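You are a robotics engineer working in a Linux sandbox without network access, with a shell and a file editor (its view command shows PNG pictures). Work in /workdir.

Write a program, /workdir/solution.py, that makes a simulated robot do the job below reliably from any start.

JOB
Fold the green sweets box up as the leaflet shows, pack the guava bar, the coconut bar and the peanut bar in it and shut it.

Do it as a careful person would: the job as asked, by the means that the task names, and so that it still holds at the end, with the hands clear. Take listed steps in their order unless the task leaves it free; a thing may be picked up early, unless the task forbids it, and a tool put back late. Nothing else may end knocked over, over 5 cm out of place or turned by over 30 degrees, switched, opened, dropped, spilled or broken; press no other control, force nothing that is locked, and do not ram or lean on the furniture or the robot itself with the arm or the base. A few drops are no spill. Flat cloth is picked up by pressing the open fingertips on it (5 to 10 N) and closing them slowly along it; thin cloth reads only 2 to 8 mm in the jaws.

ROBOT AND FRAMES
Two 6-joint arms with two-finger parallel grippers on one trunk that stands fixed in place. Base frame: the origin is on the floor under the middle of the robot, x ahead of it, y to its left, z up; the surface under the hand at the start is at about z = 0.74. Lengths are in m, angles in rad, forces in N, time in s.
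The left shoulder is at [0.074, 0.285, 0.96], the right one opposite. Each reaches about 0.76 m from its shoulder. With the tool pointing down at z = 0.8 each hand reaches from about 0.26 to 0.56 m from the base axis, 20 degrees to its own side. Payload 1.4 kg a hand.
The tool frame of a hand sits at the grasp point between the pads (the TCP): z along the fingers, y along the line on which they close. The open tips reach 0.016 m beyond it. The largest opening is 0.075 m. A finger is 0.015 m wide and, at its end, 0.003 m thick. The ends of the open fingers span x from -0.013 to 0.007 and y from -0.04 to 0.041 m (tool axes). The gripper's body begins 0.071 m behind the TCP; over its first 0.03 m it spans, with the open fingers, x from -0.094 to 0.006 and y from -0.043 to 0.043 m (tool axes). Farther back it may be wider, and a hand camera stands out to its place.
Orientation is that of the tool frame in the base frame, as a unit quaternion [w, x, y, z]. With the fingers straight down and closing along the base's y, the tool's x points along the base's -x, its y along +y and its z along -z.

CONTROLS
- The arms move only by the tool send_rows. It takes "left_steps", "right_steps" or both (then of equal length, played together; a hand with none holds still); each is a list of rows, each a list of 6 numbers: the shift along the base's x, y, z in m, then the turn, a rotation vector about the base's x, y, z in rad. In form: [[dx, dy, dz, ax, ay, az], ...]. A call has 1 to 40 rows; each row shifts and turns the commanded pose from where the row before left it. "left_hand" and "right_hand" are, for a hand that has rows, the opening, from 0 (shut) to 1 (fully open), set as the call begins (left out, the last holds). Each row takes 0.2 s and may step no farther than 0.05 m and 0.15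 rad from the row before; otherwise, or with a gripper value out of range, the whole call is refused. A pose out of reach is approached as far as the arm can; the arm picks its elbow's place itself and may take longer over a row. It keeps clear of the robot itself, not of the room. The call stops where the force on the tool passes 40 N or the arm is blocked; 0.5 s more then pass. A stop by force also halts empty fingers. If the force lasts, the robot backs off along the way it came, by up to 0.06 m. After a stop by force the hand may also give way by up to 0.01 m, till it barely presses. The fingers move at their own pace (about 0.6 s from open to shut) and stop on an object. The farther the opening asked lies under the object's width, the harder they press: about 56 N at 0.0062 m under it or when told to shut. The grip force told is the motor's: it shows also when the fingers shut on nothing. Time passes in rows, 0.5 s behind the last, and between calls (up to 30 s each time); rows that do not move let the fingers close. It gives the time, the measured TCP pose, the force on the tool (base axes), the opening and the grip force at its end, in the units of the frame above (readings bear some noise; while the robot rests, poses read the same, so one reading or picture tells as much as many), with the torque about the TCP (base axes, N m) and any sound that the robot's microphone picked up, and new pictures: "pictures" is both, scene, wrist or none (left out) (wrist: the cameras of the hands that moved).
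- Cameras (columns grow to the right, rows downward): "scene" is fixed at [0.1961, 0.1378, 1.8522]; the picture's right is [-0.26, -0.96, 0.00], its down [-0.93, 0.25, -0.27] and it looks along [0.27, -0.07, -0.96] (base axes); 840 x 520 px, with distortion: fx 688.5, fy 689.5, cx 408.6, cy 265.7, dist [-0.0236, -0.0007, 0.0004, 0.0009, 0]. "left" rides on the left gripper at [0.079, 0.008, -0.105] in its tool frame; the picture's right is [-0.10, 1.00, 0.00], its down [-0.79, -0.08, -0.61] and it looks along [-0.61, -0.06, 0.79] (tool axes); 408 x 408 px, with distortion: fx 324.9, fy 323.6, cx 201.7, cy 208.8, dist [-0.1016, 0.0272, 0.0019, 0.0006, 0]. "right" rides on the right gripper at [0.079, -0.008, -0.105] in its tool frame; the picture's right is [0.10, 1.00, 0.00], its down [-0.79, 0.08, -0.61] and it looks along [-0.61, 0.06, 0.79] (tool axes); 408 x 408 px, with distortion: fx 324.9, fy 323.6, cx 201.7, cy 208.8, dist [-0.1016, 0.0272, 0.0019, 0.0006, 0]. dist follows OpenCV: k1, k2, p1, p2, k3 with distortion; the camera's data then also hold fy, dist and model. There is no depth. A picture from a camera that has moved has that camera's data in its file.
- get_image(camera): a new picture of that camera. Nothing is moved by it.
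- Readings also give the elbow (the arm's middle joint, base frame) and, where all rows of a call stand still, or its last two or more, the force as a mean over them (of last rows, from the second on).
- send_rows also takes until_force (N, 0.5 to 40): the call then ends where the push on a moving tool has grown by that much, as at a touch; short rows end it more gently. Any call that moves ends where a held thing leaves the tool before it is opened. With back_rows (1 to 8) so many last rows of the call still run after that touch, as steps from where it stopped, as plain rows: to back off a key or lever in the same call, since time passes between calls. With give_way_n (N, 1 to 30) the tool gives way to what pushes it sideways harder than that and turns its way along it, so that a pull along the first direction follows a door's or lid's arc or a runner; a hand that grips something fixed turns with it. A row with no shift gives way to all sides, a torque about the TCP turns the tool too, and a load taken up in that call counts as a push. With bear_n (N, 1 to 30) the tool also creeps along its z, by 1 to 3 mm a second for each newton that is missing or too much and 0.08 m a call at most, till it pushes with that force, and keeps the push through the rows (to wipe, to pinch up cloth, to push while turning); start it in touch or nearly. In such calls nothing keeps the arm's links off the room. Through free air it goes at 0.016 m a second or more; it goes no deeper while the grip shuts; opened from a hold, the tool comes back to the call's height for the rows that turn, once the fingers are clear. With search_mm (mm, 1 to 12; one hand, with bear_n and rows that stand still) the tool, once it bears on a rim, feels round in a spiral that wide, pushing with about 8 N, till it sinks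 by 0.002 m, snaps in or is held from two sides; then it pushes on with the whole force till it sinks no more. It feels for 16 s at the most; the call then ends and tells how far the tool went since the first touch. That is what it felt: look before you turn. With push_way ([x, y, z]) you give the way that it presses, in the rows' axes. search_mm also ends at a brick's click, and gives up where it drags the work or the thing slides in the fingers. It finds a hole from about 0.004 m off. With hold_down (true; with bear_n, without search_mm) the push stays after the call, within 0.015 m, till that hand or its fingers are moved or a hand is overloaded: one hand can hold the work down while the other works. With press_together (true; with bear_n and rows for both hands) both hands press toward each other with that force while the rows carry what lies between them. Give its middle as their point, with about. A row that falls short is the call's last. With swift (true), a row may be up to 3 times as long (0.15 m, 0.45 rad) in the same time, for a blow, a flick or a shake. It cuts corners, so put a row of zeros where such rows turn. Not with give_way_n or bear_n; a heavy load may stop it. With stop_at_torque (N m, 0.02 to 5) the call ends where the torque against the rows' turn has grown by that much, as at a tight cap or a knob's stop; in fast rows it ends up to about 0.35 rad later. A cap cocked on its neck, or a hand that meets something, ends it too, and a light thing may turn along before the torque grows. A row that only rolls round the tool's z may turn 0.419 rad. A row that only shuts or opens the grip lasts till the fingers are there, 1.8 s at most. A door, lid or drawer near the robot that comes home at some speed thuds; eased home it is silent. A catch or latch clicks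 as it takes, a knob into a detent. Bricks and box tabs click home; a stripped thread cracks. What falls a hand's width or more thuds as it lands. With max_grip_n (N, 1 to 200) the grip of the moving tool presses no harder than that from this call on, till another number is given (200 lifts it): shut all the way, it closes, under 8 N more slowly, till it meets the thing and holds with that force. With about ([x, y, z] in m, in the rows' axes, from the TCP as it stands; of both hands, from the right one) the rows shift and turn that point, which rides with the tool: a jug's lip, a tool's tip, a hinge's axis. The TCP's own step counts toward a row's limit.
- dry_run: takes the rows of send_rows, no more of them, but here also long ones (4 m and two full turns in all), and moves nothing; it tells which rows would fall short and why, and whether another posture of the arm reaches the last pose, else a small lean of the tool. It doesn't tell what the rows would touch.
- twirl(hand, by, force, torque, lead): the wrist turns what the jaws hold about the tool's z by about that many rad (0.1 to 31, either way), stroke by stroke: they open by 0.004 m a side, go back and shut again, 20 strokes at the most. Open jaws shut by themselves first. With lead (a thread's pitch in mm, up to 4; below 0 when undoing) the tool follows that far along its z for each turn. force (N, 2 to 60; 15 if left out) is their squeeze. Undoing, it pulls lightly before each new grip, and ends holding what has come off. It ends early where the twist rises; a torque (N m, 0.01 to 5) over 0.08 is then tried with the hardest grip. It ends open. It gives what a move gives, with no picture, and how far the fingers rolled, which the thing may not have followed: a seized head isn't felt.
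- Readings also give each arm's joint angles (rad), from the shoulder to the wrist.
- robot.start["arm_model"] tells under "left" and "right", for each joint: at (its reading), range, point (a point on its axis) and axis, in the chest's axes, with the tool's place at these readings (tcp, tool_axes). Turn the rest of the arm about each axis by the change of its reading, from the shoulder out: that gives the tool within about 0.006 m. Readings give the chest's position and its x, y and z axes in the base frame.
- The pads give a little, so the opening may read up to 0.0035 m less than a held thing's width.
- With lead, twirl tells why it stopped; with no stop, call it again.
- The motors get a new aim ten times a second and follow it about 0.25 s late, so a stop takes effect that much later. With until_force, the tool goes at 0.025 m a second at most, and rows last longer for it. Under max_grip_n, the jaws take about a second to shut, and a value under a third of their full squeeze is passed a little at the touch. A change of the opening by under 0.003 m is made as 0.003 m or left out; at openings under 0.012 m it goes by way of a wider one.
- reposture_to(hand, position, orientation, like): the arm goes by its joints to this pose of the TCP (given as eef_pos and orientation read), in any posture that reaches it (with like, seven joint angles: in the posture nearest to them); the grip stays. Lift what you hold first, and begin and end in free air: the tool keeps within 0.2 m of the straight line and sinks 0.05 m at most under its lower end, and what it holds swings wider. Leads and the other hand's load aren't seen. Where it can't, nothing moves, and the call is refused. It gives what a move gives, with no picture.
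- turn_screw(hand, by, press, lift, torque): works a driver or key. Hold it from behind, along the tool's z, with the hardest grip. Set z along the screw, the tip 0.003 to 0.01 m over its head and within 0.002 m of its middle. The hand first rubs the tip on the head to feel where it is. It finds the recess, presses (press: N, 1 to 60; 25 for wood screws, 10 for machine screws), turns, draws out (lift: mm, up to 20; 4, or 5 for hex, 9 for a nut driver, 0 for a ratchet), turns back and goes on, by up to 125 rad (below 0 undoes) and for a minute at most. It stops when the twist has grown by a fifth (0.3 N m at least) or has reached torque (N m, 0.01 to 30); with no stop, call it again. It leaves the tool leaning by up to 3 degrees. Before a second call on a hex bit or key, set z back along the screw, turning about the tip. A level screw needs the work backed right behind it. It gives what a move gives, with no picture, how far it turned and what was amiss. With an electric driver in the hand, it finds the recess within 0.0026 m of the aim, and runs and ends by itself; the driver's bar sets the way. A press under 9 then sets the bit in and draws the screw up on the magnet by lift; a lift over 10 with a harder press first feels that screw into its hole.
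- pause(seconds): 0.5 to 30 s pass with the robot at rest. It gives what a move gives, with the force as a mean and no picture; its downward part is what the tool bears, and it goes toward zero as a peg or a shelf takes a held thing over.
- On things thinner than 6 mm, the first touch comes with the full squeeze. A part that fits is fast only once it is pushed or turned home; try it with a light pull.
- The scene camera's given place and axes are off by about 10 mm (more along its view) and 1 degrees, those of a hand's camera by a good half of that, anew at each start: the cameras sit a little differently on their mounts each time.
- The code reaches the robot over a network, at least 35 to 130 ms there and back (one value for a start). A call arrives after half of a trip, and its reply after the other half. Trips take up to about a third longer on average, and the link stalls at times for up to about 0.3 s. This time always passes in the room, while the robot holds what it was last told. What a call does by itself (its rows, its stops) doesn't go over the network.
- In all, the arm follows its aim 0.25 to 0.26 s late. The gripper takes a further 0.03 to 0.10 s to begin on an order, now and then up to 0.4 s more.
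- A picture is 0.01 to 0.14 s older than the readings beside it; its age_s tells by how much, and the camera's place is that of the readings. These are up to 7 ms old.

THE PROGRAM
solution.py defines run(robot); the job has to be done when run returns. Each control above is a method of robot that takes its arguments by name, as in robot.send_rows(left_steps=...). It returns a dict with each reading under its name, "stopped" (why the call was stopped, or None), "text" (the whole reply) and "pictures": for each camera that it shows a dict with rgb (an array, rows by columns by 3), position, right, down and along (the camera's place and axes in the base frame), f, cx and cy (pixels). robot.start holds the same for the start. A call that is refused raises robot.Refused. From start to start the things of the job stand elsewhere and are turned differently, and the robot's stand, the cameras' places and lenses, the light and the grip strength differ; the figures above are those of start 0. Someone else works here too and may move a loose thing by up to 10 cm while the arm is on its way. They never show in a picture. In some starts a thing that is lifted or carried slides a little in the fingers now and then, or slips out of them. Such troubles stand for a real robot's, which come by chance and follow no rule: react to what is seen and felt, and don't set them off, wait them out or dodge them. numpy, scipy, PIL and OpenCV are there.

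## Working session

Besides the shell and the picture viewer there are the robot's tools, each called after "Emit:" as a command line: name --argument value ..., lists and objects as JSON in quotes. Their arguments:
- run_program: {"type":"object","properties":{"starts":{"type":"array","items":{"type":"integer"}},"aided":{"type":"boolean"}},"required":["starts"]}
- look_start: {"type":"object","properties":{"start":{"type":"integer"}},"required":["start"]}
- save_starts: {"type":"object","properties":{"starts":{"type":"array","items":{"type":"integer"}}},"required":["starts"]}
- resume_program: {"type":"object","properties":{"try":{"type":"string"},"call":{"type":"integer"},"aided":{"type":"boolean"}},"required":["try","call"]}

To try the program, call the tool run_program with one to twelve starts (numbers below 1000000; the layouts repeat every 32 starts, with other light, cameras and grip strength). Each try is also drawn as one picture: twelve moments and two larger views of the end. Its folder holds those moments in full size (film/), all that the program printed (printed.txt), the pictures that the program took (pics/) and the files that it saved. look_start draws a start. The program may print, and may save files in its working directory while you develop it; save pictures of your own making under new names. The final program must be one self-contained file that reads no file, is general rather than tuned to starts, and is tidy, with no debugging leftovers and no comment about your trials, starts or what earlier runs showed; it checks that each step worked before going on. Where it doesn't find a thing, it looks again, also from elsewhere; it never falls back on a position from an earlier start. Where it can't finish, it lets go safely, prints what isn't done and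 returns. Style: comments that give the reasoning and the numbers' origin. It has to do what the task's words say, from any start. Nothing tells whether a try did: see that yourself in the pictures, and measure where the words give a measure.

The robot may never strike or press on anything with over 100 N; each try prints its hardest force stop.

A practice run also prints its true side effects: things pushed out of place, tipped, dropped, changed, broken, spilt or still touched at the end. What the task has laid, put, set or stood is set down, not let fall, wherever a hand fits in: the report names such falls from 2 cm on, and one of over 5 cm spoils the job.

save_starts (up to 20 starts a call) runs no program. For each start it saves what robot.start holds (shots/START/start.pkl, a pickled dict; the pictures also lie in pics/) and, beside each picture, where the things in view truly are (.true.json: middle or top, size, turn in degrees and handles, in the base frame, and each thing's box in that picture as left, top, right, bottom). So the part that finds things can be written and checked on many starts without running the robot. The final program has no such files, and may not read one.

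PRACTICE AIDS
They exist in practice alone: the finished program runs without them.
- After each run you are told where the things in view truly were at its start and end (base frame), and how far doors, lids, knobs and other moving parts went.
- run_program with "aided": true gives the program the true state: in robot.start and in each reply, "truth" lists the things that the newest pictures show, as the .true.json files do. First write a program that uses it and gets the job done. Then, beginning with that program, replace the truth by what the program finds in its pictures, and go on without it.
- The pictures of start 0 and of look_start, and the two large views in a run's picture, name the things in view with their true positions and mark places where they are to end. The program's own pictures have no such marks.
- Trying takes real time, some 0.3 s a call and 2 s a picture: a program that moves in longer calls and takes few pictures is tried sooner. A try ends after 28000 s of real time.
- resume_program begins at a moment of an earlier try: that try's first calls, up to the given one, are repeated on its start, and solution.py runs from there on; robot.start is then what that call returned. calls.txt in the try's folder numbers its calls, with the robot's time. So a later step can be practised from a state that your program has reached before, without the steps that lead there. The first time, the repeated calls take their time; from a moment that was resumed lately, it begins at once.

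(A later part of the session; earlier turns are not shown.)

```bash
cd /workdir; ls; ls dev src; wc -l src/*.py dev/xp.py dev/e19.py; cat dev/mk.sh
```

```text
dev
geo0.py
pics
runs
shots
solution.py
src
start0
v
dev:
ba0.py
base.py
bk.py
cal0.py
cal1.py
col0.py
e1.py
e10.py
e11.py
e12.py
e13.py
e14.py
e15.py
e16.py
e17.py
e18.py
e19.py
e2.py
e3.py
e4.py
e5.py
e6.py
e7.py
e8.py
e9.py
fit0.py
fr0.py
g1.py
g2.py
g3.py
g4.py
g5.py
geo.py
hand.py
kin.py
ld.py
mini.py
mk.sh
mont.py
real.py
rect0.py
st0.py
st1.py
tcal.py
tip0.py
tip1.py
top.py
ts.py
xp.py

src:
10_math.py
20_arm.py
25_box.py
30_see.py
40_move.py
   62 src/10_math.py
   99 src/20_arm.py
   61 src/25_box.py
  170 src/30_see.py
   90 src/40_move.py
  254 dev/xp.py
   28 dev/e19.py
  764 total
cd /workdir; cat src/10_math.py src/20_arm.py src/25_box.py src/30_see.py src/40_move.py dev/xp.py $1 > solution.py
```

```bash
cd /workdir; cat dev/xp.py; echo ------; cat dev/e19.py
```

```text
import pickle, time
np.set_printoptions(suppress=True,precision=1,linewidth=200)
CAL={17:{'left': [[-0.00199, 0.00347, 0.00966, -0.00053, -0.00562, 0.00351], [-0.00639, -0.01762, 0.00164, -0.02271, -0.00391, 0.02237], [-0.0, 0.00152, 0.00112, 0.0152, 0.00798, -0.0]], 'right': [[0.00343, 0.00224, -0.00776, 0.00439, 0.0055, -0.00245], [0.00751, -0.02182, 0.00795, -0.03875, 0.02392, -0.01006], [-0.0, 0.00126, 0.00085, 0.01179, 0.0071, 0.0]]}}
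CAL[15]={'left': [[0.00307, -0.00193, 0.00551, 0.00195, -0.00199, -0.00017], [-0.02595, -0.01773, 0.00622, -0.01842, -0.02099, 0.03461], [-0.0, 0.00171, 8e-05, 0.01587, 0.00846, 0.0]], 'right': [[-0.00686, -0.00245, 0.00265, 0.00121, 0.00501, -0.00306], [0.02453, -0.02658, 0.01492, -0.06748, 0.03598, -0.00296], [0.0, 0.0014, -0.0008, 0.01266, 0.00374, -0.0]]}
FRAME={15:([0.458,-0.019,-160.0],[0.467,-0.014,-158.74]),17:([.395,-.019,-77],[.4,-.0199,-76.76])}
START=15
def seen(t):
    a,b=map(np.array,FRAME[START]); d=b[2]-a[2]
    return vec(*(b[:2]+rot_z(d)[:2,:2]@(vec(*t['centre'][:2])-a[:2])),t['yaw']+d)
SHORT={'front wall':'F','back wall':'B','lid':'L','tuck flap':'T','right outer wall':'RO','right wall top':'RT','right inner wall':'RI','left outer wall':'LO','left wall top':'LT','left inner wall':'LI','right front ear':'RFE','left front ear':'LFE','right back ear':'RBE','left back ear':'LBE','right lid wing':'RW','left lid wing':'LW'}
def angles(r): return {SHORT[t['name'][17:]]:t['now'] for t in r.get('truth',[]) if 'now' in t}
RESUME=None
class X(Rig):
    def __init__(s,robot):
        start=START
        now=robot.start; S0=pickle.load(open(f'/workdir/shots/{start}/start.pkl','rb'))
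        s.robot=robot; s.left,s.right=s.arms=[Arm(h,S0) for h in HANDS]; s.reply=now; s.n=0; s.log=[]
        if RESUME:
            old=pickle.load(open(f'/workdir/runs/{RESUME[0]}/log.pkl','rb')); s.log=[{k:v for k,v in r.items() if k!='pictures'} for r in old[:RESUME[1]]]; s.n=RESUME[1]; r=s.log[-1]
            for a in s.arms:
                a.read(now); a.command=r['cmd'][a.name]; a.goal=r['goal'][a.name]; a.push=r.get('push',{}).get(a.name,np.zeros(6))
        for a in s.arms: a.mount,a.offset,a.sag=map(np.array,CAL[start][a.name])
        s.box=None; s.upd({'truth':__import__('json').load(open(f'/workdir/shots/{start}/pics/000_scene.true.json'))['things']})
        for r in s.log: s.upd(r)
    def take(s,r):
        s.n+=1; r['cmd']={a.name:a.command.copy() for a in s.arms}; r['goal']={a.name:a.goal.copy() for a in s.arms}; r['push']={a.name:a.push.copy() for a in s.arms}; s.log.append(r); return Rig.take(s,r)
    def upd(s,r):
        for t in r.get('truth',[]):
            if t['name']=='green sweets box': s.box=seen(t); s.tilt=t['tilt']
    def P(s,x,y,z,R,F=(0,0,0)): 
        B=rot_z(s.box[2]); return vec(s.box[0],s.box[1],TABLE)+B@vec(x,y,z)*MM, B@R, (vec(*F).reshape(-1,3)@B.T).ravel()
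    def loc(s,p): return rot_z(s.box[2]).T@(p-vec(s.box[0],s.box[1],TABLE))/MM
    def say(s,tag,a=None,upd=False):
        A={k:round(v) for k,v in angles(s.reply).items() if abs(v)>.7}
        b=[(t['centre'],t['yaw'],t['tilt']) for t in s.reply.get('truth',[]) if t['name']=='green sweets box']
        snd=[l for l in s.reply['text'].split('\n') if 'sound' in l or 'click' in l or 'hear' in l]
        print(s.n,tag,*([s.loc(a.pose()[0]),'g',s.loc(a.pose(a.goal)[0]),'F',rot_z(s.box[2]).T@a.force] if a else []),A,*(b[0] if b else []),*snd)
        if upd: s.upd(s.reply)
    def save(s): pickle.dump(s.log,open('log.pkl','wb'))
def tool(yaw=0,pitch=0,roll=0):
    """body side of the fin toward yaw; pitch>0: fingers point toward the body side; roll>0: fingers point to the left of it"""
    return rot_z(yaw)@rot_x(roll)@rot_y(-pitch)@DOWN
def run(robot):
    x=X(robot)
    try: exp(x)
    finally: x.save()
def say(s,tag,a=None,upd=False):
    A=' '.join(f'{k}{v:.0f}' for k,v in sorted(angles(s.reply).items()) if abs(v)>1.5)
    b=[t for t in s.reply.get('truth',[]) if t['name']=='green sweets box']; bs=''
    if b:
        d=s.loc(vec(*seen(b[0])[:2],b[0]['centre'][2]))-[0,0,1.2]; dy=wrap(seen(b[0])[2]-s.box[2])
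        if np.abs(d).max()>1.4 or abs(dy)>0.5 or b[0]['tilt']: bs='BOX %.0f %.0f %.0f y%.0f t%s'%(*d,dy,b[0]['tilt'])
    snd=[l for l in s.reply['text'].split('\n') if 'sound' in l or 'click' in l or 'hear' in l]
    f=lambda v:','.join('%.0f'%u for u in v)
    print(s.n,tag,*([f(s.loc(a.pose()[0])),'g',f(s.loc(a.pose(a.goal)[0])),'F',f(rot_z(s.box[2]).T@a.force)] if a else []),A,bs,*snd)
    if upd: s.upd(s.reply)
X.say=say
def both(s,l,r,step=.005,**k):
    g={s.left:s.path(s.left,l,step),s.right:s.path(s.right,r,step)}
    return s.play(g,**k)
X.both=both

def hand(body,lx=0,ly=0): return turn(np.radians([-ly,lx,0]))@rot_z(body)@DOWN
def mir(Rm): return np.diag([-1.,1,1])@Rm@np.diag([1.,-1,1])
def go(s,a,*ps,step=35,tag=None,opening=None,**k):
    ok=s.move(a,*[s.P(*p) for p in ps],step=step*MM,opening=None if opening is None else opening*MM,pictures=k.pop('pictures','wrist' if tag else None),**k)
    if tag: s.say(tag,a)
    return ok
X.go=go
def hold(s,a,X_,Y,H,F=18,z=3):
    s.go(a,(X_,Y,z+25,H)); s.go(a,(X_,Y,z-2,H),(X_,Y,z-2,H,(0,0,-F)),step=6); a.held=(X_,Y,z-2,H,F)
def lift_off(s,a,up=25):
    X_,Y,z,H,F=a.held; s.go(a,(X_,Y,z,H),(X_,Y,z+up,H),step=10,ramp=6)
X.hold=hold; X.lift_off=lift_off
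def flat_lift(x,a,hinge,out,Lw,H,tmax,N=9,tag='lift'):
    o=x.left if a is x.right else x.right
    hinge,out=vec(*hinge,0),vec(*out,0)
    def at(t,N=N,down=0,gap=0,dz=0):
        c,s=np.cos(np.radians(t)),np.sin(np.radians(t)); d=out*c+UP*s
        return x.P(*(hinge+d*Lw+out*(2+gap)+UP*dz),H,-N*d-down*UP)
    x.move(a,at(0,0,0,4,25)); x.move(a,at(0,0,0,3,4),at(0,0,3,3,0),step=.005)
    hp=o.held
    g={o:x.path(o,[x.P(*hp[:4],out*N*.5-hp[4]*UP)],.005,.5),a:x.path(a,[at(0,N,3)],.005,.8)}
    x.play(g); x.say(tag+' pre',a)
    x.move(a,*[at(t,N,max(0,3-t/4)) for t in [1,2,3,4.5,6,8,10,12,15,*range(18,tmax+1,4)]],step=.04,pictures='wrist'); x.say(tag+' up',a)
    g={o:x.path(o,[x.P(*hp[:4],-hp[4]*UP)],.005),a:x.path(a,[at(tmax,0),at(tmax,0,0,25,5)],.02)}
    x.play(g,pictures='wrist'); x.say(tag+' off',a)
X.flat_lift=flat_lift
def two(s,ls,rs,step=5,tag=None,ramp=4,**k):
    g={s.left:s.path(s.left,[s.P(*p) for p in ls],step*MM,ramp) or [(s.left.goal,s.left.push)],s.right:s.path(s.right,[s.P(*p) for p in rs],step*MM,ramp) or [(s.right.goal,s.right.push)]}
    ok=s.play(g,pictures='wrist' if tag else None,**k)
    if tag: s.say(tag,s.left); print('    R',s.loc(s.right.pose()[0]).round(),'g',s.loc(s.right.pose(s.right.goal)[0]).round())
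    return ok
X.two=two

def pry(x,a,edge,out,body,top=40,pitch=0,F=28,grip=14,tag='pry'):
    edge,out=vec(*edge,0),vec(*out,0); ax=cross(out,UP)
    heel=edge-out*70+UP*3
    H0=turn(out*np.radians(pitch))@hand(body)
    def at(t,dz=0,F=0,share=.75):
        T=turn(ax*np.radians(t)); p=heel+T@out*37.5+UP*dz
        f=-F*UP; return (*p,T@H0,np.r_[f,cross(-(T@out)*.0375*(2*share-1),f)])
    x.go(a,at(-2.3,30),opening=75)
    x.go(a,at(-2.3,6),step=8); x.settle(a)
    x.go(a,at(-2.3,-1),at(-2.3,-1,F),step=6)
    x.go(a,at(-2.3,-1,F),opening=60,max_grip_n=grip,wait=7); w=a.width
    x.go(a,at(-2.3,-1,F,1),at(5,-1,F,1.1),*[at(t,-1,F,1.1) for t in np.linspace(5,top,4)[1:]],step=5,tag=tag+' top'); print('   w',w,a.width)
    x.go(a,at(top,-1,F*.5,1),opening=75,max_grip_n=200,wait=1)
    x.go(a,at(top,0),at(top*.7,15),at(0,60),step=15,ramp=7,tag=tag+' off')
def drag(x,to,N=7,mu=.45):
    L,R=x.left,x.right; b0=x.box.copy(); d=vec(*to)-b0; d[2]=wrap(d[2])
    u=rot_z(-(b0[2]+d[2]/2))@vec(0,1,0)
    n=max(2,int(np.ceil((np.linalg.norm(d[:2])+abs(d[2])*.002)/.012)))
    poses={}
    for a in x.arms:
        loc=vec(0,.025,.002)+u*.105*a.side; H=rot_x(-20*a.side)@rot_z(-10*a.side)@DOWN
        pts=[vec(*(b0+d*t)[:2],TABLE)+rot_z(b0[2]+d[2]*t)@loc for t in np.linspace(0,1,n+1)]
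        fs=[unit(g)*mu*N-N*UP for g in np.gradient(np.array(pts),axis=0)]
        poses[a]=([(pts[0]+UP*.03,H)],[(pts[0],H),(pts[0],H,-N*UP)],[(p,H,f) for p,f in zip(pts,fs)]+[(pts[-1],H,fs[-1]),(pts[-1],H,-N*UP)],[(pts[-1],H),(pts[-1]+UP*.06,H)])
    for i,step in enumerate((.035,.006,.02,.02)):
        x.play({a:x.path(a,poses[a][i],step) for a in x.arms},{a:0 for a in x.arms},pictures='wrist' if i==3 else None)
    x.upd(x.reply); print(x.n,'drag',np.round(x.box*[1000,1000,1]),'want',to)
def side_of(x,s): return (x.right,x.left) if s>0 else (x.left,x.right)
def M(s,X_,Y,Z,H,F=(0,0,0)):
    """a pose of the right side, mirrored if s<0"""
    return (X_,Y,Z,H,F) if s>0 else (-X_,Y,Z,mir(H),np.r_[-F[0],F[1],F[2]] if len(F)==3 else np.array(F)*[-1,1,1,1,-1,-1])
def look(x,tag,l=(-170,-90,190),r=(170,-90,190)):
    x.two([(*l,hand(60,-15,-15))],[(*r,hand(120,15,-15))],step=35)
    x.take(x.robot.send_rows(left_steps=[[0]*6],right_steps=[[0]*6],pictures='both')); x.say(tag); x.upd(x.reply)
EARS={'front ear':((-35,30,10,-10),(0,30,10,-10),(45,30,15,-5),(90,32,15,0),(120,35,12,0),(165,35,10,0)),
      'back ear':((-35,70,38,0),(0,65,38,0),(30,50,36,-5),(60,35,33,-12),(90,22,25,-20),(120,18,10,-22),(165,18,0,-25))}
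def ear(x,s,name,U,top=158):
    a=side_of(x,s)[0]; K=np.array(EARS[name],float); sg=-1 if name=='front ear' else 1
    def at(t,off=5,f=0,dz=0,r=38):
        A={**U,(name,1):t}; H=hand(*[np.interp(t,K[:,0],K[:,i]) for i in (1,2,3)])
        return M(s,*(on_panel((name,1),79.8+r,sg*(56.6+24),A,off)+UP*dz),H,fold(A)[name,1][0]@UP*f)
    p=at(-25,12,0,0,75)
    x.go(a,(p[0]+s*20,p[1],110,p[3]),p,at(-25,12),step=25,opening=0)
    x.go(a,*[at(t,f=1.5) for t in (-15,0,20,45,70,90)],step=10,tag=name+' 90')
    x.go(a,*[at(t,f=1.5) for t in (110,130,145,top)],step=10,wait=15,tag=name+' top')
    x.go(a,at(140,f=1),at(115),at(90,8),at(60,10),at(45,10,0,0,70),step=15,tag=name+' rel')
    p=at(45,10,0,0,70); x.go(a,(p[0]+s*50,p[1],90,p[3]))
def pinch_front(x,s,F=14):
    """the hand of side s holds the front wall"""
    a=side_of(x,s)[0]; HR=hand(180,45,0)
    x.go(a,M(s,150,-60,130,HR),M(s,90,-60,92,HR),opening=45); x.go(a,M(s,40,-58,42,HR),step=15); x.settle(a)
    x.go(a,M(s,40,-57,42,HR),opening=0,wait=3); x.go(a,M(s,40,-57,42,HR,(0,0,-F)),tag='pinch'); x.upd(x.reply)
def unpinch(x,s):
    a=side_of(x,s)[0]; HR=hand(180,45,0)
    x.go(a,M(s,40,-57,42,HR),ramp=7); x.go(a,M(s,40,-57,42,HR),opening=40,wait=2); x.go(a,M(s,90,-57,92,HR),M(s,150,-57,130,HR))
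def side_up(x,s):
    a=side_of(x,s)[0]
    x.go(a,M(s,240,-8,50,hand(90,45,-10)),opening=0); x.go(a,M(s,228,-8,7,hand(90,48,-10)),step=15)
    x.go(a,M(s,222,-8,3,hand(90,48,-10)),M(s,203,-8,3,hand(90,48,-10)),step=4,tag='under')
    def at(o,t,i,lx,ly,off=2,r=49,f=1.2):
        A={('outer',1):o,('top',1):t,('inner',1):i}
        return M(s,*on_panel(('inner',1),152.9+r,-8,A,off),hand(90,lx,ly),fold(A)['inner',1][0]@UP*f)
    x.go(a,at(5,3,18,48,-10,10),at(20,5,20,48,-12,5),step=8)
    x.go(a,at(40,5,20,48,-15),at(60,5,20,42,-20),at(80,5,20,35,-25),at(90,5,22,28,-26,r=46),step=14,tag='up')
    x.go(a,at(90,15,40,15,-28,r=45,f=3),at(90,20,60,0,-28,r=45,f=3),step=10,tag='over')
HP=hand(180,45,-4)
def grab(x,s):
    a=side_of(x,s)[0]
    x.go(a,M(s,150,-62,130,HP),M(s,90,-62,92,HP),opening=45); x.go(a,M(s,40,-61,42,HP),step=15); x.settle(a)
    x.go(a,M(s,40,-59.5,42,HP),opening=0,wait=3,tag='pinch'); x.upd(x.reply)
def carry(x,s,to,z=46):
    a=side_of(x,s)[0]; b0=x.box.copy(); d=vec(*to)-b0; ps=[]
    for t in np.linspace(0,1,4):
        x.box=b0+d*t; ps.append(x.P(*M(s,40,-59.5,z,HP)))
    x.move(a,*ps,step=.015)
def side_lift(x,s):
    a,o=side_of(x,s); Y=-8
    def at(O,t,i,lx,ly,d=20,f=1.2,dz=0):
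        A={('outer',1):O,('top',1):t,('inner',1):i}; g=np.radians(max(0,106-lx-O-t-i))
        return M(s,*(on_panel(('inner',1),214.6-d*np.cos(g),Y,A,2+d*np.sin(g))+UP*dz),hand(90,lx,ly),fold(A)['inner',1][0]@UP*f)
    x.go(a,M(s,255,Y,60,hand(90,45,-10)),M(s,235,Y,8,hand(90,48,-10)),opening=0)
    x.go(o,M(-s,40,-59.5,42+24,HP),step=10,tag='lifted')
    x.go(a,M(s,200,Y,4,hand(90,48,-10)),step=7,tag='under')
    x.go(o,M(-s,40,-59.5,42,HP),M(-s,40,-59.5,42,HP,(0,0,-12)),step=8,tag='down')
    x.go(a,at(12,2,5,48,-10),at(25,4,10,48,-12),step=8,tag='25')
    x.go(a,at(40,5,14,48,-15),at(60,5,16,42,-20),at(80,5,18,35,-23),at(90,5,22,28,-24),step=14,tag='up')
    x.go(a,at(90,15,40,15,-24,f=3),at(90,20,60,0,-24,f=3),step=10,tag='over')
def ear_pose(s,b=90,e=72,lean=-45,up=0,F=0):
    A={'back':b,('back ear',-1):e}; H=rot_x(b-90)@rot_z(e-90)@hand(90,0,lean)
    p=on_panel(('back ear',-1),-79.8-38,56.6+27,A,-1.5)-H[:,2]*up
    return M(-s,*p,H,(0,0,-F))
def roll(x,s):
    a=side_of(x,s)[0]
    def rl(t,i,xo,lx,f=3,r=43):
        A={('outer',1):90,('top',1):t,('inner',1):i}; p=on_panel(('inner',1),152.9+r,-8,A,0); w=max(xo-p[0],12)
        return M(s,xo-w/2,p[1],p[2],hand(90,lx,-28),fold(A)['inner',1][0]@UP*f*[0,0,1]),w
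    p,w=rl(60,20,98,5); x.go(a,p,rl(62,40,98,3)[0],opening=w,step=8,tag=f'open w{w:.0f}')
    for t,i,xo in ((64,58,98),(66,72,95)):
        p,w=rl(t,i,xo,3); x.go(a,p,opening=w,step=8,tag=f'roll{t+i} w{w:.0f}')
    H=hand(90,0,-28)
    x.go(a,M(s,73,-6,28,H),M(s,73,-3,10,H),opening=36,step=6,tag='low')
    x.go(a,M(s,79,-3,10,H),opening=0,wait=4,tag='squeeze'); print(a.width)
    x.go(a,M(s,80,-3,10,H),opening=35,wait=2)
    x.go(a,M(s,80,-42,90,H),step=15,tag='out'); x.upd(x.reply)
    H=hand(10,28,-8)
    x.go(a,M(s,68,-12,80,H),opening=0,step=12)
    x.go(a,M(s,68,-12,65,H),M(s,68,-12,65,H,(0,0,-10)),step=6,wait=1,tag='seat')
    x.go(a,M(s,68,-12,66,H),M(s,90,-12,110,H),step=15,tag='off')
def side_raise(x,s,holder):
    a,o=side_of(x,s); Y=-8
    def at(O,t,i,lx,ly,d=20,f=1.2,dz=0):
        A={('outer',1):O,('top',1):t,('inner',1):i}; g=np.radians(max(0,106-lx-O-t-i))
        return M(s,*(on_panel(('inner',1),214.6-d*np.cos(g),Y,A,2+d*np.sin(g))+UP*dz),hand(90,lx,ly),fold(A)['inner',1][0]@UP*f)
    x.go(a,M(s,255,Y,60,hand(90,45,-10)),M(s,235,Y,8,hand(90,48,-10)),opening=0)
    x.go(o,holder(0,0),holder(1,0),step=10,tag='lifted')
    x.go(a,M(s,200,Y,4,hand(90,48,-10)),step=7,tag='under')
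    x.go(o,holder(0,0),holder(0,12),step=8,tag='down'); x.upd(x.reply)
    x.go(a,at(12,4,4,48,-10),at(25,8,8,48,-12),step=8)
    x.go(a,at(40,10,8,48,-15),at(60,10,8,42,-20),at(80,10,8,35,-25),at(90,10,8,28,-30),step=14,tag='up')
    x.go(a,at(90,35,10,18,-33,f=3),at(90,60,16,5,-30,f=3),step=10,tag='over')

def pack(x,name,level,bars):
    b=bars[name]; a=x.left if b[1]>x.box[1] else x.right; s=-a.side
    plane=np.degrees(np.arctan2(b[1]-.3*a.side,b[0]-.06)); yaw=plane+(b[2]-plane+90)%180-90
    H=rot_z(yaw)@hand(0,-15,0); p=vec(b[0],b[1],TABLE+.004)
    x.move(a,(a.pose(a.goal)[0]*[1,1,0]+UP*.90,a.pose(a.goal)[1]),(p+UP*.14,H),(p+UP*.04,H),opening=.068); x.settle(a)
    x.move(a,(p,H),step=.012); x.move(a,(p,H),opening=0,max_grip_n=6,wait=8); print(name,a.width,x.reply[a.name+'_grip_force'])
    x.move(a,(p+UP*.13,H),step=.02)
    H=hand(180,15,0); z=3+17*level+4
    x.go(a,M(s,0,-4,115,H),step=25); x.settle(a); x.go(a,M(s,0,2,z+12,H),step=15); x.settle(a); x.go(a,M(s,0,2,z-1,H),step=5,tag='set'); print(a.width)
    x.go(a,M(s,0,2,z-1,H),opening=54,wait=3); x.go(a,M(s,0,-4,110,H),M(s,150,-30,150,H),step=25,max_grip_n=200)
def side_keys(s):
    Y=-8
    def at(O,t,i,lx,ly,w=0,r=None,f=1.2,d=25):
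        A={('outer',1):O,('top',1):t,('inner',1):i}; g=np.radians(max(0,106-lx-O-t-i)); H=hand(90,lx,ly)
        p=on_panel(('inner',1),152.9+(r or 61.7-d*np.cos(g)),Y,A,2+d*np.sin(g))+H[:,1]*np.sign(H[0,1])*w/2
        F=fold(A)['inner',1][0]@UP*f
        return M(s,*p,H,F if F[0]<0 else F*[0,0,1])
    return [(0,8,[at(12,4,4,48,-10),at(25,8,8,48,-12)]),(0,14,[at(40,10,8,48,-15),at(56,10,8,42,-20)]),
      (58,12,[at(60,10,8,42,-20,58)]),
      (58,12,[at(78,10,8,35,-25,58),at(90,12,8,28,-30,58,f=2),at(90,38,10,18,-33,58,f=3.5)]),
      (58,9,[at(90,62,14,8,-30,58,38,3.5),at(90,66,36,4,-28,58,41,3)]),
      (50,8,[at(90,70,55,2,-28,50,45,3)]),(42,8,[at(90,78,64,0,-28,42,50,2)])]
def side(x,s,holder):
    a,o=side_of(x,s); Y=-8
    x.go(a,M(s,255,Y,60,hand(90,45,-10)),M(s,235,Y,8,hand(90,48,-10)),opening=0)
    x.go(o,holder(0,0),holder(1,0),step=10)
    x.go(a,M(s,200,Y,4,hand(90,48,-10)),step=7)
    x.go(o,holder(0,0),holder(0,12),step=8,tag='down'); x.upd(x.reply)
    for w,step,ps in side_keys(s): x.go(a,*ps,opening=w,step=step,tag=f'w{w}')
    H=hand(90,0,-28)
    x.go(a,M(s,72,-3,10,H),opening=36,step=6,tag='low')
    x.go(a,M(s,79,-3,10,H),opening=0,wait=4,tag='squeeze'); print(a.width)
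    x.go(a,M(s,80,-3,10,H),opening=35,wait=2)
    x.go(a,M(s,80,-42,90,H),step=15,tag='out'); x.upd(x.reply)
    H=hand(90,48,-27)
    x.go(a,M(s,69,-15,82,H),opening=0,step=15)
    x.go(a,M(s,69,-15,66,H),M(s,69,-15,66,H,(0,0,-10)),step=6,wait=1,tag='seat')
    x.go(a,M(s,69,-15,67,H),M(s,90,-30,110,H),step=15,tag='off')
------
RESUME=('039_start15',175)
def pack(x,name,level,bars):
    b=bars[name]; a=x.left if b[1]>x.box[1] else x.right; s=-a.side
    plane=np.degrees(np.arctan2(b[1]-.3*a.side,b[0]-.06)); yaw=plane+(b[2]-plane+90)%180-90
    H=rot_z(yaw)@hand(0,-15,0); p=vec(b[0],b[1],TABLE+.004); home=(vec(.36,.28*a.side,.9),DOWN)
    x.move(a,home,(p+UP*.14,H),(p+UP*.04,H),opening=.068); x.settle(a)
    x.move(a,(p,H),step=.012); x.move(a,(p,H),opening=0,max_grip_n=6,wait=8); print(name,a.width,x.reply[a.name+'_grip_force'])
    x.move(a,(p+UP*.13,H),home,step=.025)
    H=hand(180,15,0); z=3+17*level+4
    x.go(a,M(s,220,-70,130,H),M(s,10,-40,115,H),M(s,10,-4,105,H),step=25); x.go(a,M(s,10,2,z+12,H),step=15); x.settle(a); x.go(a,M(s,10,2,z-1,H),step=5,tag='set'); print(a.width)
    x.go(a,M(s,10,2,z-1,H),opening=54,wait=3); x.go(a,M(s,10,-4,105,H),M(s,10,-40,115,H),M(s,220,-70,130,H),step=25,max_grip_n=200); x.move(a,home)
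def exp(x):
    L,R=x.left,x.right
    x.go(R,(260,-80,150,HP)); x.move(R,(vec(.36,-.28,.9),DOWN))
    x.go(L,(-200,-70,130,hand(90,-20,-20)))
    x.move(L,(vec(.36,.28,.9),DOWN))
    # bring the box back to its working pose
    x.go(R,(240,-70,140,HP),(140,-62,130,HP),(78,-60,92,HP),opening=45); x.go(R,(28,-58,42,HP),step=15); x.settle(R)
    x.go(R,(28,-57,42,HP),opening=0,wait=3)
    b0=x.box.copy(); d=vec(.42,-.02,-90)-b0; ps=[]
    for t in np.linspace(0,1,4):
        x.box=b0+d*t; ps.append(x.P(28,-57,45,HP))
    x.move(R,*ps,x.P(28,-57,42,HP),step=.015); x.go(R,(28,-57,42,HP),opening=30,wait=2); x.go(R,(78,-60,92,HP),(150,-60,140,HP),(240,-70,140,HP),tag='free'); x.upd(x.reply)
    x.move(R,(vec(.36,-.28,.9),DOWN))
    import json
    bars={t['name']:seen(t) for t in json.load(open('/workdir/shots/15/pics/000_scene.true.json'))['things'] if t['name'].endswith('bar')}
    for i,n in enumerate(('guava bar','coconut bar','peanut bar')): pack(x,n,i,bars)
    x.two([(-220,-110,170,hand(60,-15,-15))],[(220,-110,170,hand(120,15,-15))],step=35,tag='packed')
```

```bash
cd /workdir; cat src/10_math.py src/20_arm.py src/25_box.py
```

```text
import cv2
import numpy as np
from scipy import ndimage
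from scipy.optimize import least_squares
from scipy.spatial.transform import Rotation

HANDS = ("left", "right")
TABLE = 0.74                        # height of the table's top, from the task's sheet
MM = 1e-3
UP = np.array([0.0, 0.0, 1.0])
DOWN = np.diag([-1.0, 1.0, -1.0])   # the tool with its fingers down, closing along y


class Trouble(Exception):
    """A step did not work and cannot be put right."""


# ---------------------------------------------------------------- small geometry

def vec(*values):
    return np.array(values, float)


def unit(v):
    return v / np.linalg.norm(v)


def cross(a, b):
    return np.stack([a[..., 1] * b[..., 2] - a[..., 2] * b[..., 1],
                     a[..., 2] * b[..., 0] - a[..., 0] * b[..., 2],
                     a[..., 0] * b[..., 1] - a[..., 1] * b[..., 0]], -1)


def turn(rotvec):
    return cv2.Rodrigues(np.asarray(rotvec, float))[0]


def turn_of(matrix):
    return Rotation.from_matrix(matrix).as_rotvec()


def rot_x(degrees):
    return turn([np.radians(degrees), 0, 0])


def rot_y(degrees):
    return turn([0, np.radians(degrees), 0])


def rot_z(degrees):
    return turn([0, 0, np.radians(degrees)])


def wrap(degrees):
    return (degrees + 180) % 360 - 180


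def blend(a, b, share):
    """The pose that lies this share of the way from pose a to pose b."""
    return a[0] + (b[0] - a[0]) * share, turn(turn_of(b[1] @ a[1].T) * share) @ a[1]


# ---------------------------------------------------------------- the arms

TIP = vec(0, 0, 0.016)              # the middle between the fingers' ends, in the tool frame


class Arm:
    """One arm's kinematics, with the errors between its motors' readings and its real pose.

    Poses are (place of the fingertips, tool axes). Calibration fills in `offset`, `sag` and `mount`.
    """

    JOINTS = [0, 1, 3, 4, 5, 6]     # the third of the seven readings is no joint on this robot
    # A joint trails its command by friction over stiffness (rad), as measured in free air.
    FRICTION = vec(4, 14, 10, 6, 9, 8) * 1e-3
    STIFFNESS = vec(80, 80, 80, 10, 10, 10)     # N m per rad, from pressing on the table

    def __init__(self, name, start):
        model, chest = start["arm_model"][name], vec(*start["chest position"])
        self.name = name
        self.side = 1 if name == "left" else -1
        self.zero = np.array(model["at"])[self.JOINTS]
        self.limits = np.array(model["range"])[self.JOINTS]
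        self.points = np.array(model["point"])[self.JOINTS] + chest
        self.axes = np.array([unit(a) for a in np.array(model["axis"])[self.JOINTS]])
        self.tcp = np.array(model["tcp"]) + chest
        self.tool = Rotation.from_matrix(np.array(model["tool_axes"]).T).as_matrix()
        self.offset = np.zeros(6)
        self.sag = vec(0, 2, 1, 12, 6, 0) * 1e-3    # rad per N m of the arm's own weight
        self.mount = np.zeros(6)                    # shift and turn of the camera on its bracket
        self.read(start)
        self.command = self.q.copy()                # what the motors were last told
        self.goal = self.q.copy()                   # where they were meant to get by that
        self.lead = np.zeros(6)                     # the share of the command that beats friction
        self.bias = np.zeros(6)                     # the share that beats a steady load
        self.push = np.zeros(6)                     # force and torque that the fingertips are to exert
        picture = start["pictures"][name]
        place, axes = self.chain(self.q)[:2]
        self.bracket = (axes.T @ (picture["position"] - place), axes.T @ camera_axes(picture))

    def read(self, reply):
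        self.q = np.array(reply[self.name + "_joint angles"])[self.JOINTS]
        self.width = reply[self.name + "_gripper_width"]
        self.force = vec(*reply[self.name + "_ft_force"])

    def chain(self, q):
        """TCP, tool axes, and each joint's point and axis, for an ideal arm."""
        rotation, shift, points, axes = np.eye(3), np.zeros(3), [], []
        for axis, point, angle in zip(self.axes, self.points, q - self.zero):
            points.append(rotation @ point + shift)
            axes.append(rotation @ axis)
            step = turn(axis * angle)
            shift = shift + rotation @ (point - step @ point)
            rotation = rotation @ step
        return rotation @ self.tcp + shift, rotation @ self.tool, np.array(points), np.array(axes)

    def weight(self, q):
        """Torque of the arm's own weight at each joint, from rough link masses (kg)."""
        place, tool, points, axes = self.chain(q)
        masses = vec(0, 1.2, 1.0, 0.4, 0.35, 0.6)
        middles = np.array([points[0], (points[1] + points[2]) / 2, (points[2] + points[3]) / 2,
                            points[4], points[5], place + tool @ vec(-0.044, 0, -0.1)])
        beyond = np.cumsum(masses[::-1])[::-1, None]
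        lever = np.cumsum((masses[:, None] * middles)[::-1], 0)[::-1] - beyond * points
        return (cross(lever, -9.81 * UP) * axes).sum(1)

    def real(self, q):
        return self.chain(q + self.offset + self.sag * self.weight(q))

    def pose(self, q=None):
        place, tool = self.real(self.q if q is None else q)[:2]
        return place + tool @ TIP, tool

    def camera(self, q=None):
        place, tool = self.real(self.q if q is None else q)[:2]
        return (place + tool @ (self.bracket[0] + self.mount[:3]),
                tool @ turn(self.mount[3:]) @ self.bracket[1])

    def jacobian(self, q):
        place, tool, points, axes = self.real(q)
        tip = place + tool @ TIP
        return tip, tool, np.vstack([cross(axes, tip - points).T, axes.T])

    def solve(self, pose, q):
        """The readings at which the hand really has this pose; None if there are none near q."""
        q = q.copy()
        for _ in range(30):
            tip, tool, jacobian = self.jacobian(q)
            miss = np.r_[pose[0] - tip, turn_of(pose[1] @ tool.T)]
            if np.abs(miss).max() < 1e-4:
                return q
            step = np.linalg.solve(jacobian.T @ jacobian + 1e-5 * np.eye(6), jacobian.T @ miss)
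            q += step * min(1, 0.4 / np.abs(step).max())
        return None

    def margin(self, q):
        """How far the tightest joint is from its end (rad)."""
        return np.minimum(q - self.limits[:, 0], self.limits[:, 1] - q).min()


# ---------------------------------------------------------------- the box

CARD = 0.003                        # the card's thickness; the creases bend about its middle
LEFT, RIGHT = -1, 1                 # the box's sides, as signs of its x


def make_panels():
    """Each panel's parent, a point of its crease, the way out from there, and its outline when flat.

    The box's frame: origin under the middle of the floor panel, y toward the lid, z up. The sizes (mm)
    were measured in hand-camera pictures of the flat blank.
    """
    def mirrored(half):
        return half + [(-x, y) for x, y in half[::-1]]

    panels = {
        "floor": (None, (0, 0), (0, 1), mirrored([(83.2, -56.6), (83.2, 56.6)])),
        "front": ("floor", (0, -56.6), (0, -1),
                  mirrored([(3, -108.9), (8, -112), (11, -119.4), (79.8, -119.4), (79.8, -56.6)])),
        "back": ("floor", (0, 56.6), (0, 1), mirrored([(79.8, 56.6), (79.8, 119.4)])),
        "lid": ("back", (0, 119.4), (0, 1), mirrored([(72.1, 119.4), (72.1, 229.1)])),
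        "tuck": ("lid", (0, 229.1), (0, 1),
                 mirrored([(67.3, 229.1), (67.3, 268.5), (64.4, 275.4), (60.2, 280.8), (54.5, 284.3), (48, 286.3)]))}
    ear = [(79.8, 59), (131, 59), (132.5, 63), (132.5, 101.6), (107.5, 115.6), (79.8, 117.3)]
    wing = [(72.1, 121.9), (73.9, 121.9), (88.9, 127), (102, 136.6), (116.4, 153.8), (126, 169.2), (126, 203.9),
            (72.1, 222.9)]
    for side in (LEFT, RIGHT):
        for name, parent, crease, outline in (
                ("front ear", "front", 79.8, [(x, -y) for x, y in ear[::-1]]),
                ("back ear", "back", 79.8, ear),
                ("wing", "lid", 72.1, wing),
                ("outer", "floor", 83.2, [(83.2, -57.9), (146.3, -57.9), (146.3, 57.9), (83.2, 57.9)]),
                ("top", ("outer", side), 146.3, [(146.3, -57.9), (152.9, -53.8), (152.9, 53.8), (146.3, 57.9)]),
                ("inner", ("top", side), 152.9, [(152.9, -53.8), (214.6, -50.7), (214.6, 50.7), (152.9, 53.8)])):
            panels[name, side] = (parent, (side * crease, 0), (side, 0), [(side * x, y) for x, y in outline[::side]])
    return {name: (parent, vec(*crease, 0) * MM + UP * CARD / 2, vec(*out, 0),
                   np.array([(x * MM, y * MM, CARD / 2) for x, y in outline]))
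            for name, (parent, crease, out, outline) in panels.items()}


PANELS = make_panels()
CREASES = list(PANELS)[1:]


def fold(angles):
    """For creases bent by these angles (degrees), each panel's (turn, shift) from its flat place."""
    placed = {"floor": (np.eye(3), np.zeros(3))}
    for name in CREASES:
        parent, crease, out, _ = PANELS[name]
        bend = turn(cross(out, UP) * np.radians(angles.get(name, 0)))
        axes, shift = placed[parent]
        placed[name] = axes @ bend, shift + axes @ (crease - bend @ crease)
    return placed


def on_panel(name, x, y, angles, off=0):
    """Where the blank's point (x, y) lies (mm), taken `off` mm out from the card's outer face."""
    axes, shift = fold(angles)[name]
    return axes @ vec(x, y, -off) + shift / MM
```

```bash
cd /workdir; cat src/40_move.py
```

```text
# ---------------------------------------------------------------- moving

class Rig:
    """Both arms: turns wanted real poses into rows, and keeps the readings."""

    def __init__(self, robot):
        self.robot = robot
        self.left, self.right = self.arms = [Arm(name, robot.start) for name in HANDS]
        self.reply = robot.start

    def take(self, reply):
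        self.reply = reply
        for arm in self.arms:
            arm.read(reply)
        return reply

    def path(self, arm, poses, step, ramp=4):
        """Joint readings along straight lines through the poses, `step` m a row at most."""
        q, push, out = arm.goal, arm.push, []
        here = arm.pose(q)
        for pose in poses:
            wanted = np.r_[pose[2], np.zeros(3)][:6] if len(pose) > 2 else np.zeros(6)
            # A row may turn 0.15 rad; slow moves turn more slowly in proportion.
            swing = np.linalg.norm(turn_of(pose[1] @ here[1].T)) / min(0.11, step * 12)
            count = max(1, int(np.ceil(max(np.linalg.norm(pose[0] - here[0]) / step, swing,
                                           np.linalg.norm(wanted - push) / ramp))))
            for i in range(count):
                q = arm.solve(blend(here, pose, (i + 1) / count), q)
                if q is None or arm.margin(q) < 0.03:
                    raise Trouble(f"the {arm.name} hand cannot reach {pose[0].round(3)} {q}")
                out.append((q, push + (wanted - push) * (i + 1) / count))
            here, push = pose, wanted
        return out

    def rows(self, arm, goals):
        rows, before = [], arm.chain(arm.command)[:2]
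        for q, push in goals:
            # Friction is met by leading each joint in the way that it is going.
            arm.lead = np.clip(arm.lead + 1.5 * (q - arm.goal), -arm.FRICTION, arm.FRICTION)
            arm.goal, arm.push, arm.command = q, push, q + arm.lead + arm.bias
            if push.any():
                arm.command += arm.jacobian(q)[2].T @ push / arm.STIFFNESS
            now = arm.chain(arm.command)[:2]
            rows.append(np.r_[now[0] - before[0], turn_of(now[1] @ before[1].T)])
            before = now
        return rows

    def play(self, goals, openings=None, pictures=None, **options):
        """Run lists of joint goals (by arm) together; the shorter list waits at its end."""
        goals = {arm: goals.get(arm, [(arm.goal, arm.push)]) for arm in self.arms if arm in goals or arm.push.any()}
        count = max(len(g) for g in goals.values())
        rows = {arm: self.rows(arm, g + g[-1:] * (count - len(g))) for arm, g in goals.items()}
        steps = {arm: [] for arm in goals}
        for i in range(count):
            parts = max(max(np.linalg.norm(r[i][:3]) / 0.048, np.linalg.norm(r[i][3:]) / 0.145) for r in rows.values())
            parts = max(1, int(np.ceil(parts)))
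            for arm in goals:
                steps[arm] += [(rows[arm][i] / parts).tolist()] * parts
        count = len(next(iter(steps.values())))
        for first in range(0, count, 40):
            call = {arm.name + "_steps": s[first:first + 40] for arm, s in steps.items()}
            call.update({arm.name + "_hand": float(np.clip(w / 0.075, 0, 1)) for arm, w in (openings or {}).items()})
            if pictures and first + 40 >= count:
                call["pictures"] = pictures
            reply = self.take(self.robot.send_rows(**call, **options))
            if reply["stopped"] or "short by" in reply["text"]:
                # The robot has dropped the rest of the command; start again from where the arms are.
                for arm in self.arms:
                    arm.command, arm.goal = arm.q.copy(), arm.q.copy()
                    arm.lead, arm.bias, arm.push = np.zeros(6), np.zeros(6), np.zeros(6)
                print("stopped:", reply["stopped"], [l for l in reply["text"].split("\n") if "short by" in l])
                return False
        return True

    def move(self, arm, *poses, step=0.035, ramp=4, opening=None, wait=0, pictures=None, **options):
        goals = self.path(arm, poses, step, ramp) or [(arm.goal, arm.push)]
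        return self.play({arm: goals + goals[-1:] * wait}, None if opening is None else {arm: opening},
                         pictures, **options)

    def settle(self, arm, within=0.001, tries=3):
        """Take out what the hand is off its goal, by correcting the command."""
        for _ in range(tries):
            if np.linalg.norm(arm.pose()[0] - arm.pose(arm.goal)[0]) < within:
                break
            miss = arm.goal - arm.q
            arm.bias = arm.bias + 0.8 * miss
            arm.lead = np.clip(arm.lead + miss, -arm.FRICTION, arm.FRICTION)
            self.play({arm: [(arm.goal, arm.push)]})
```

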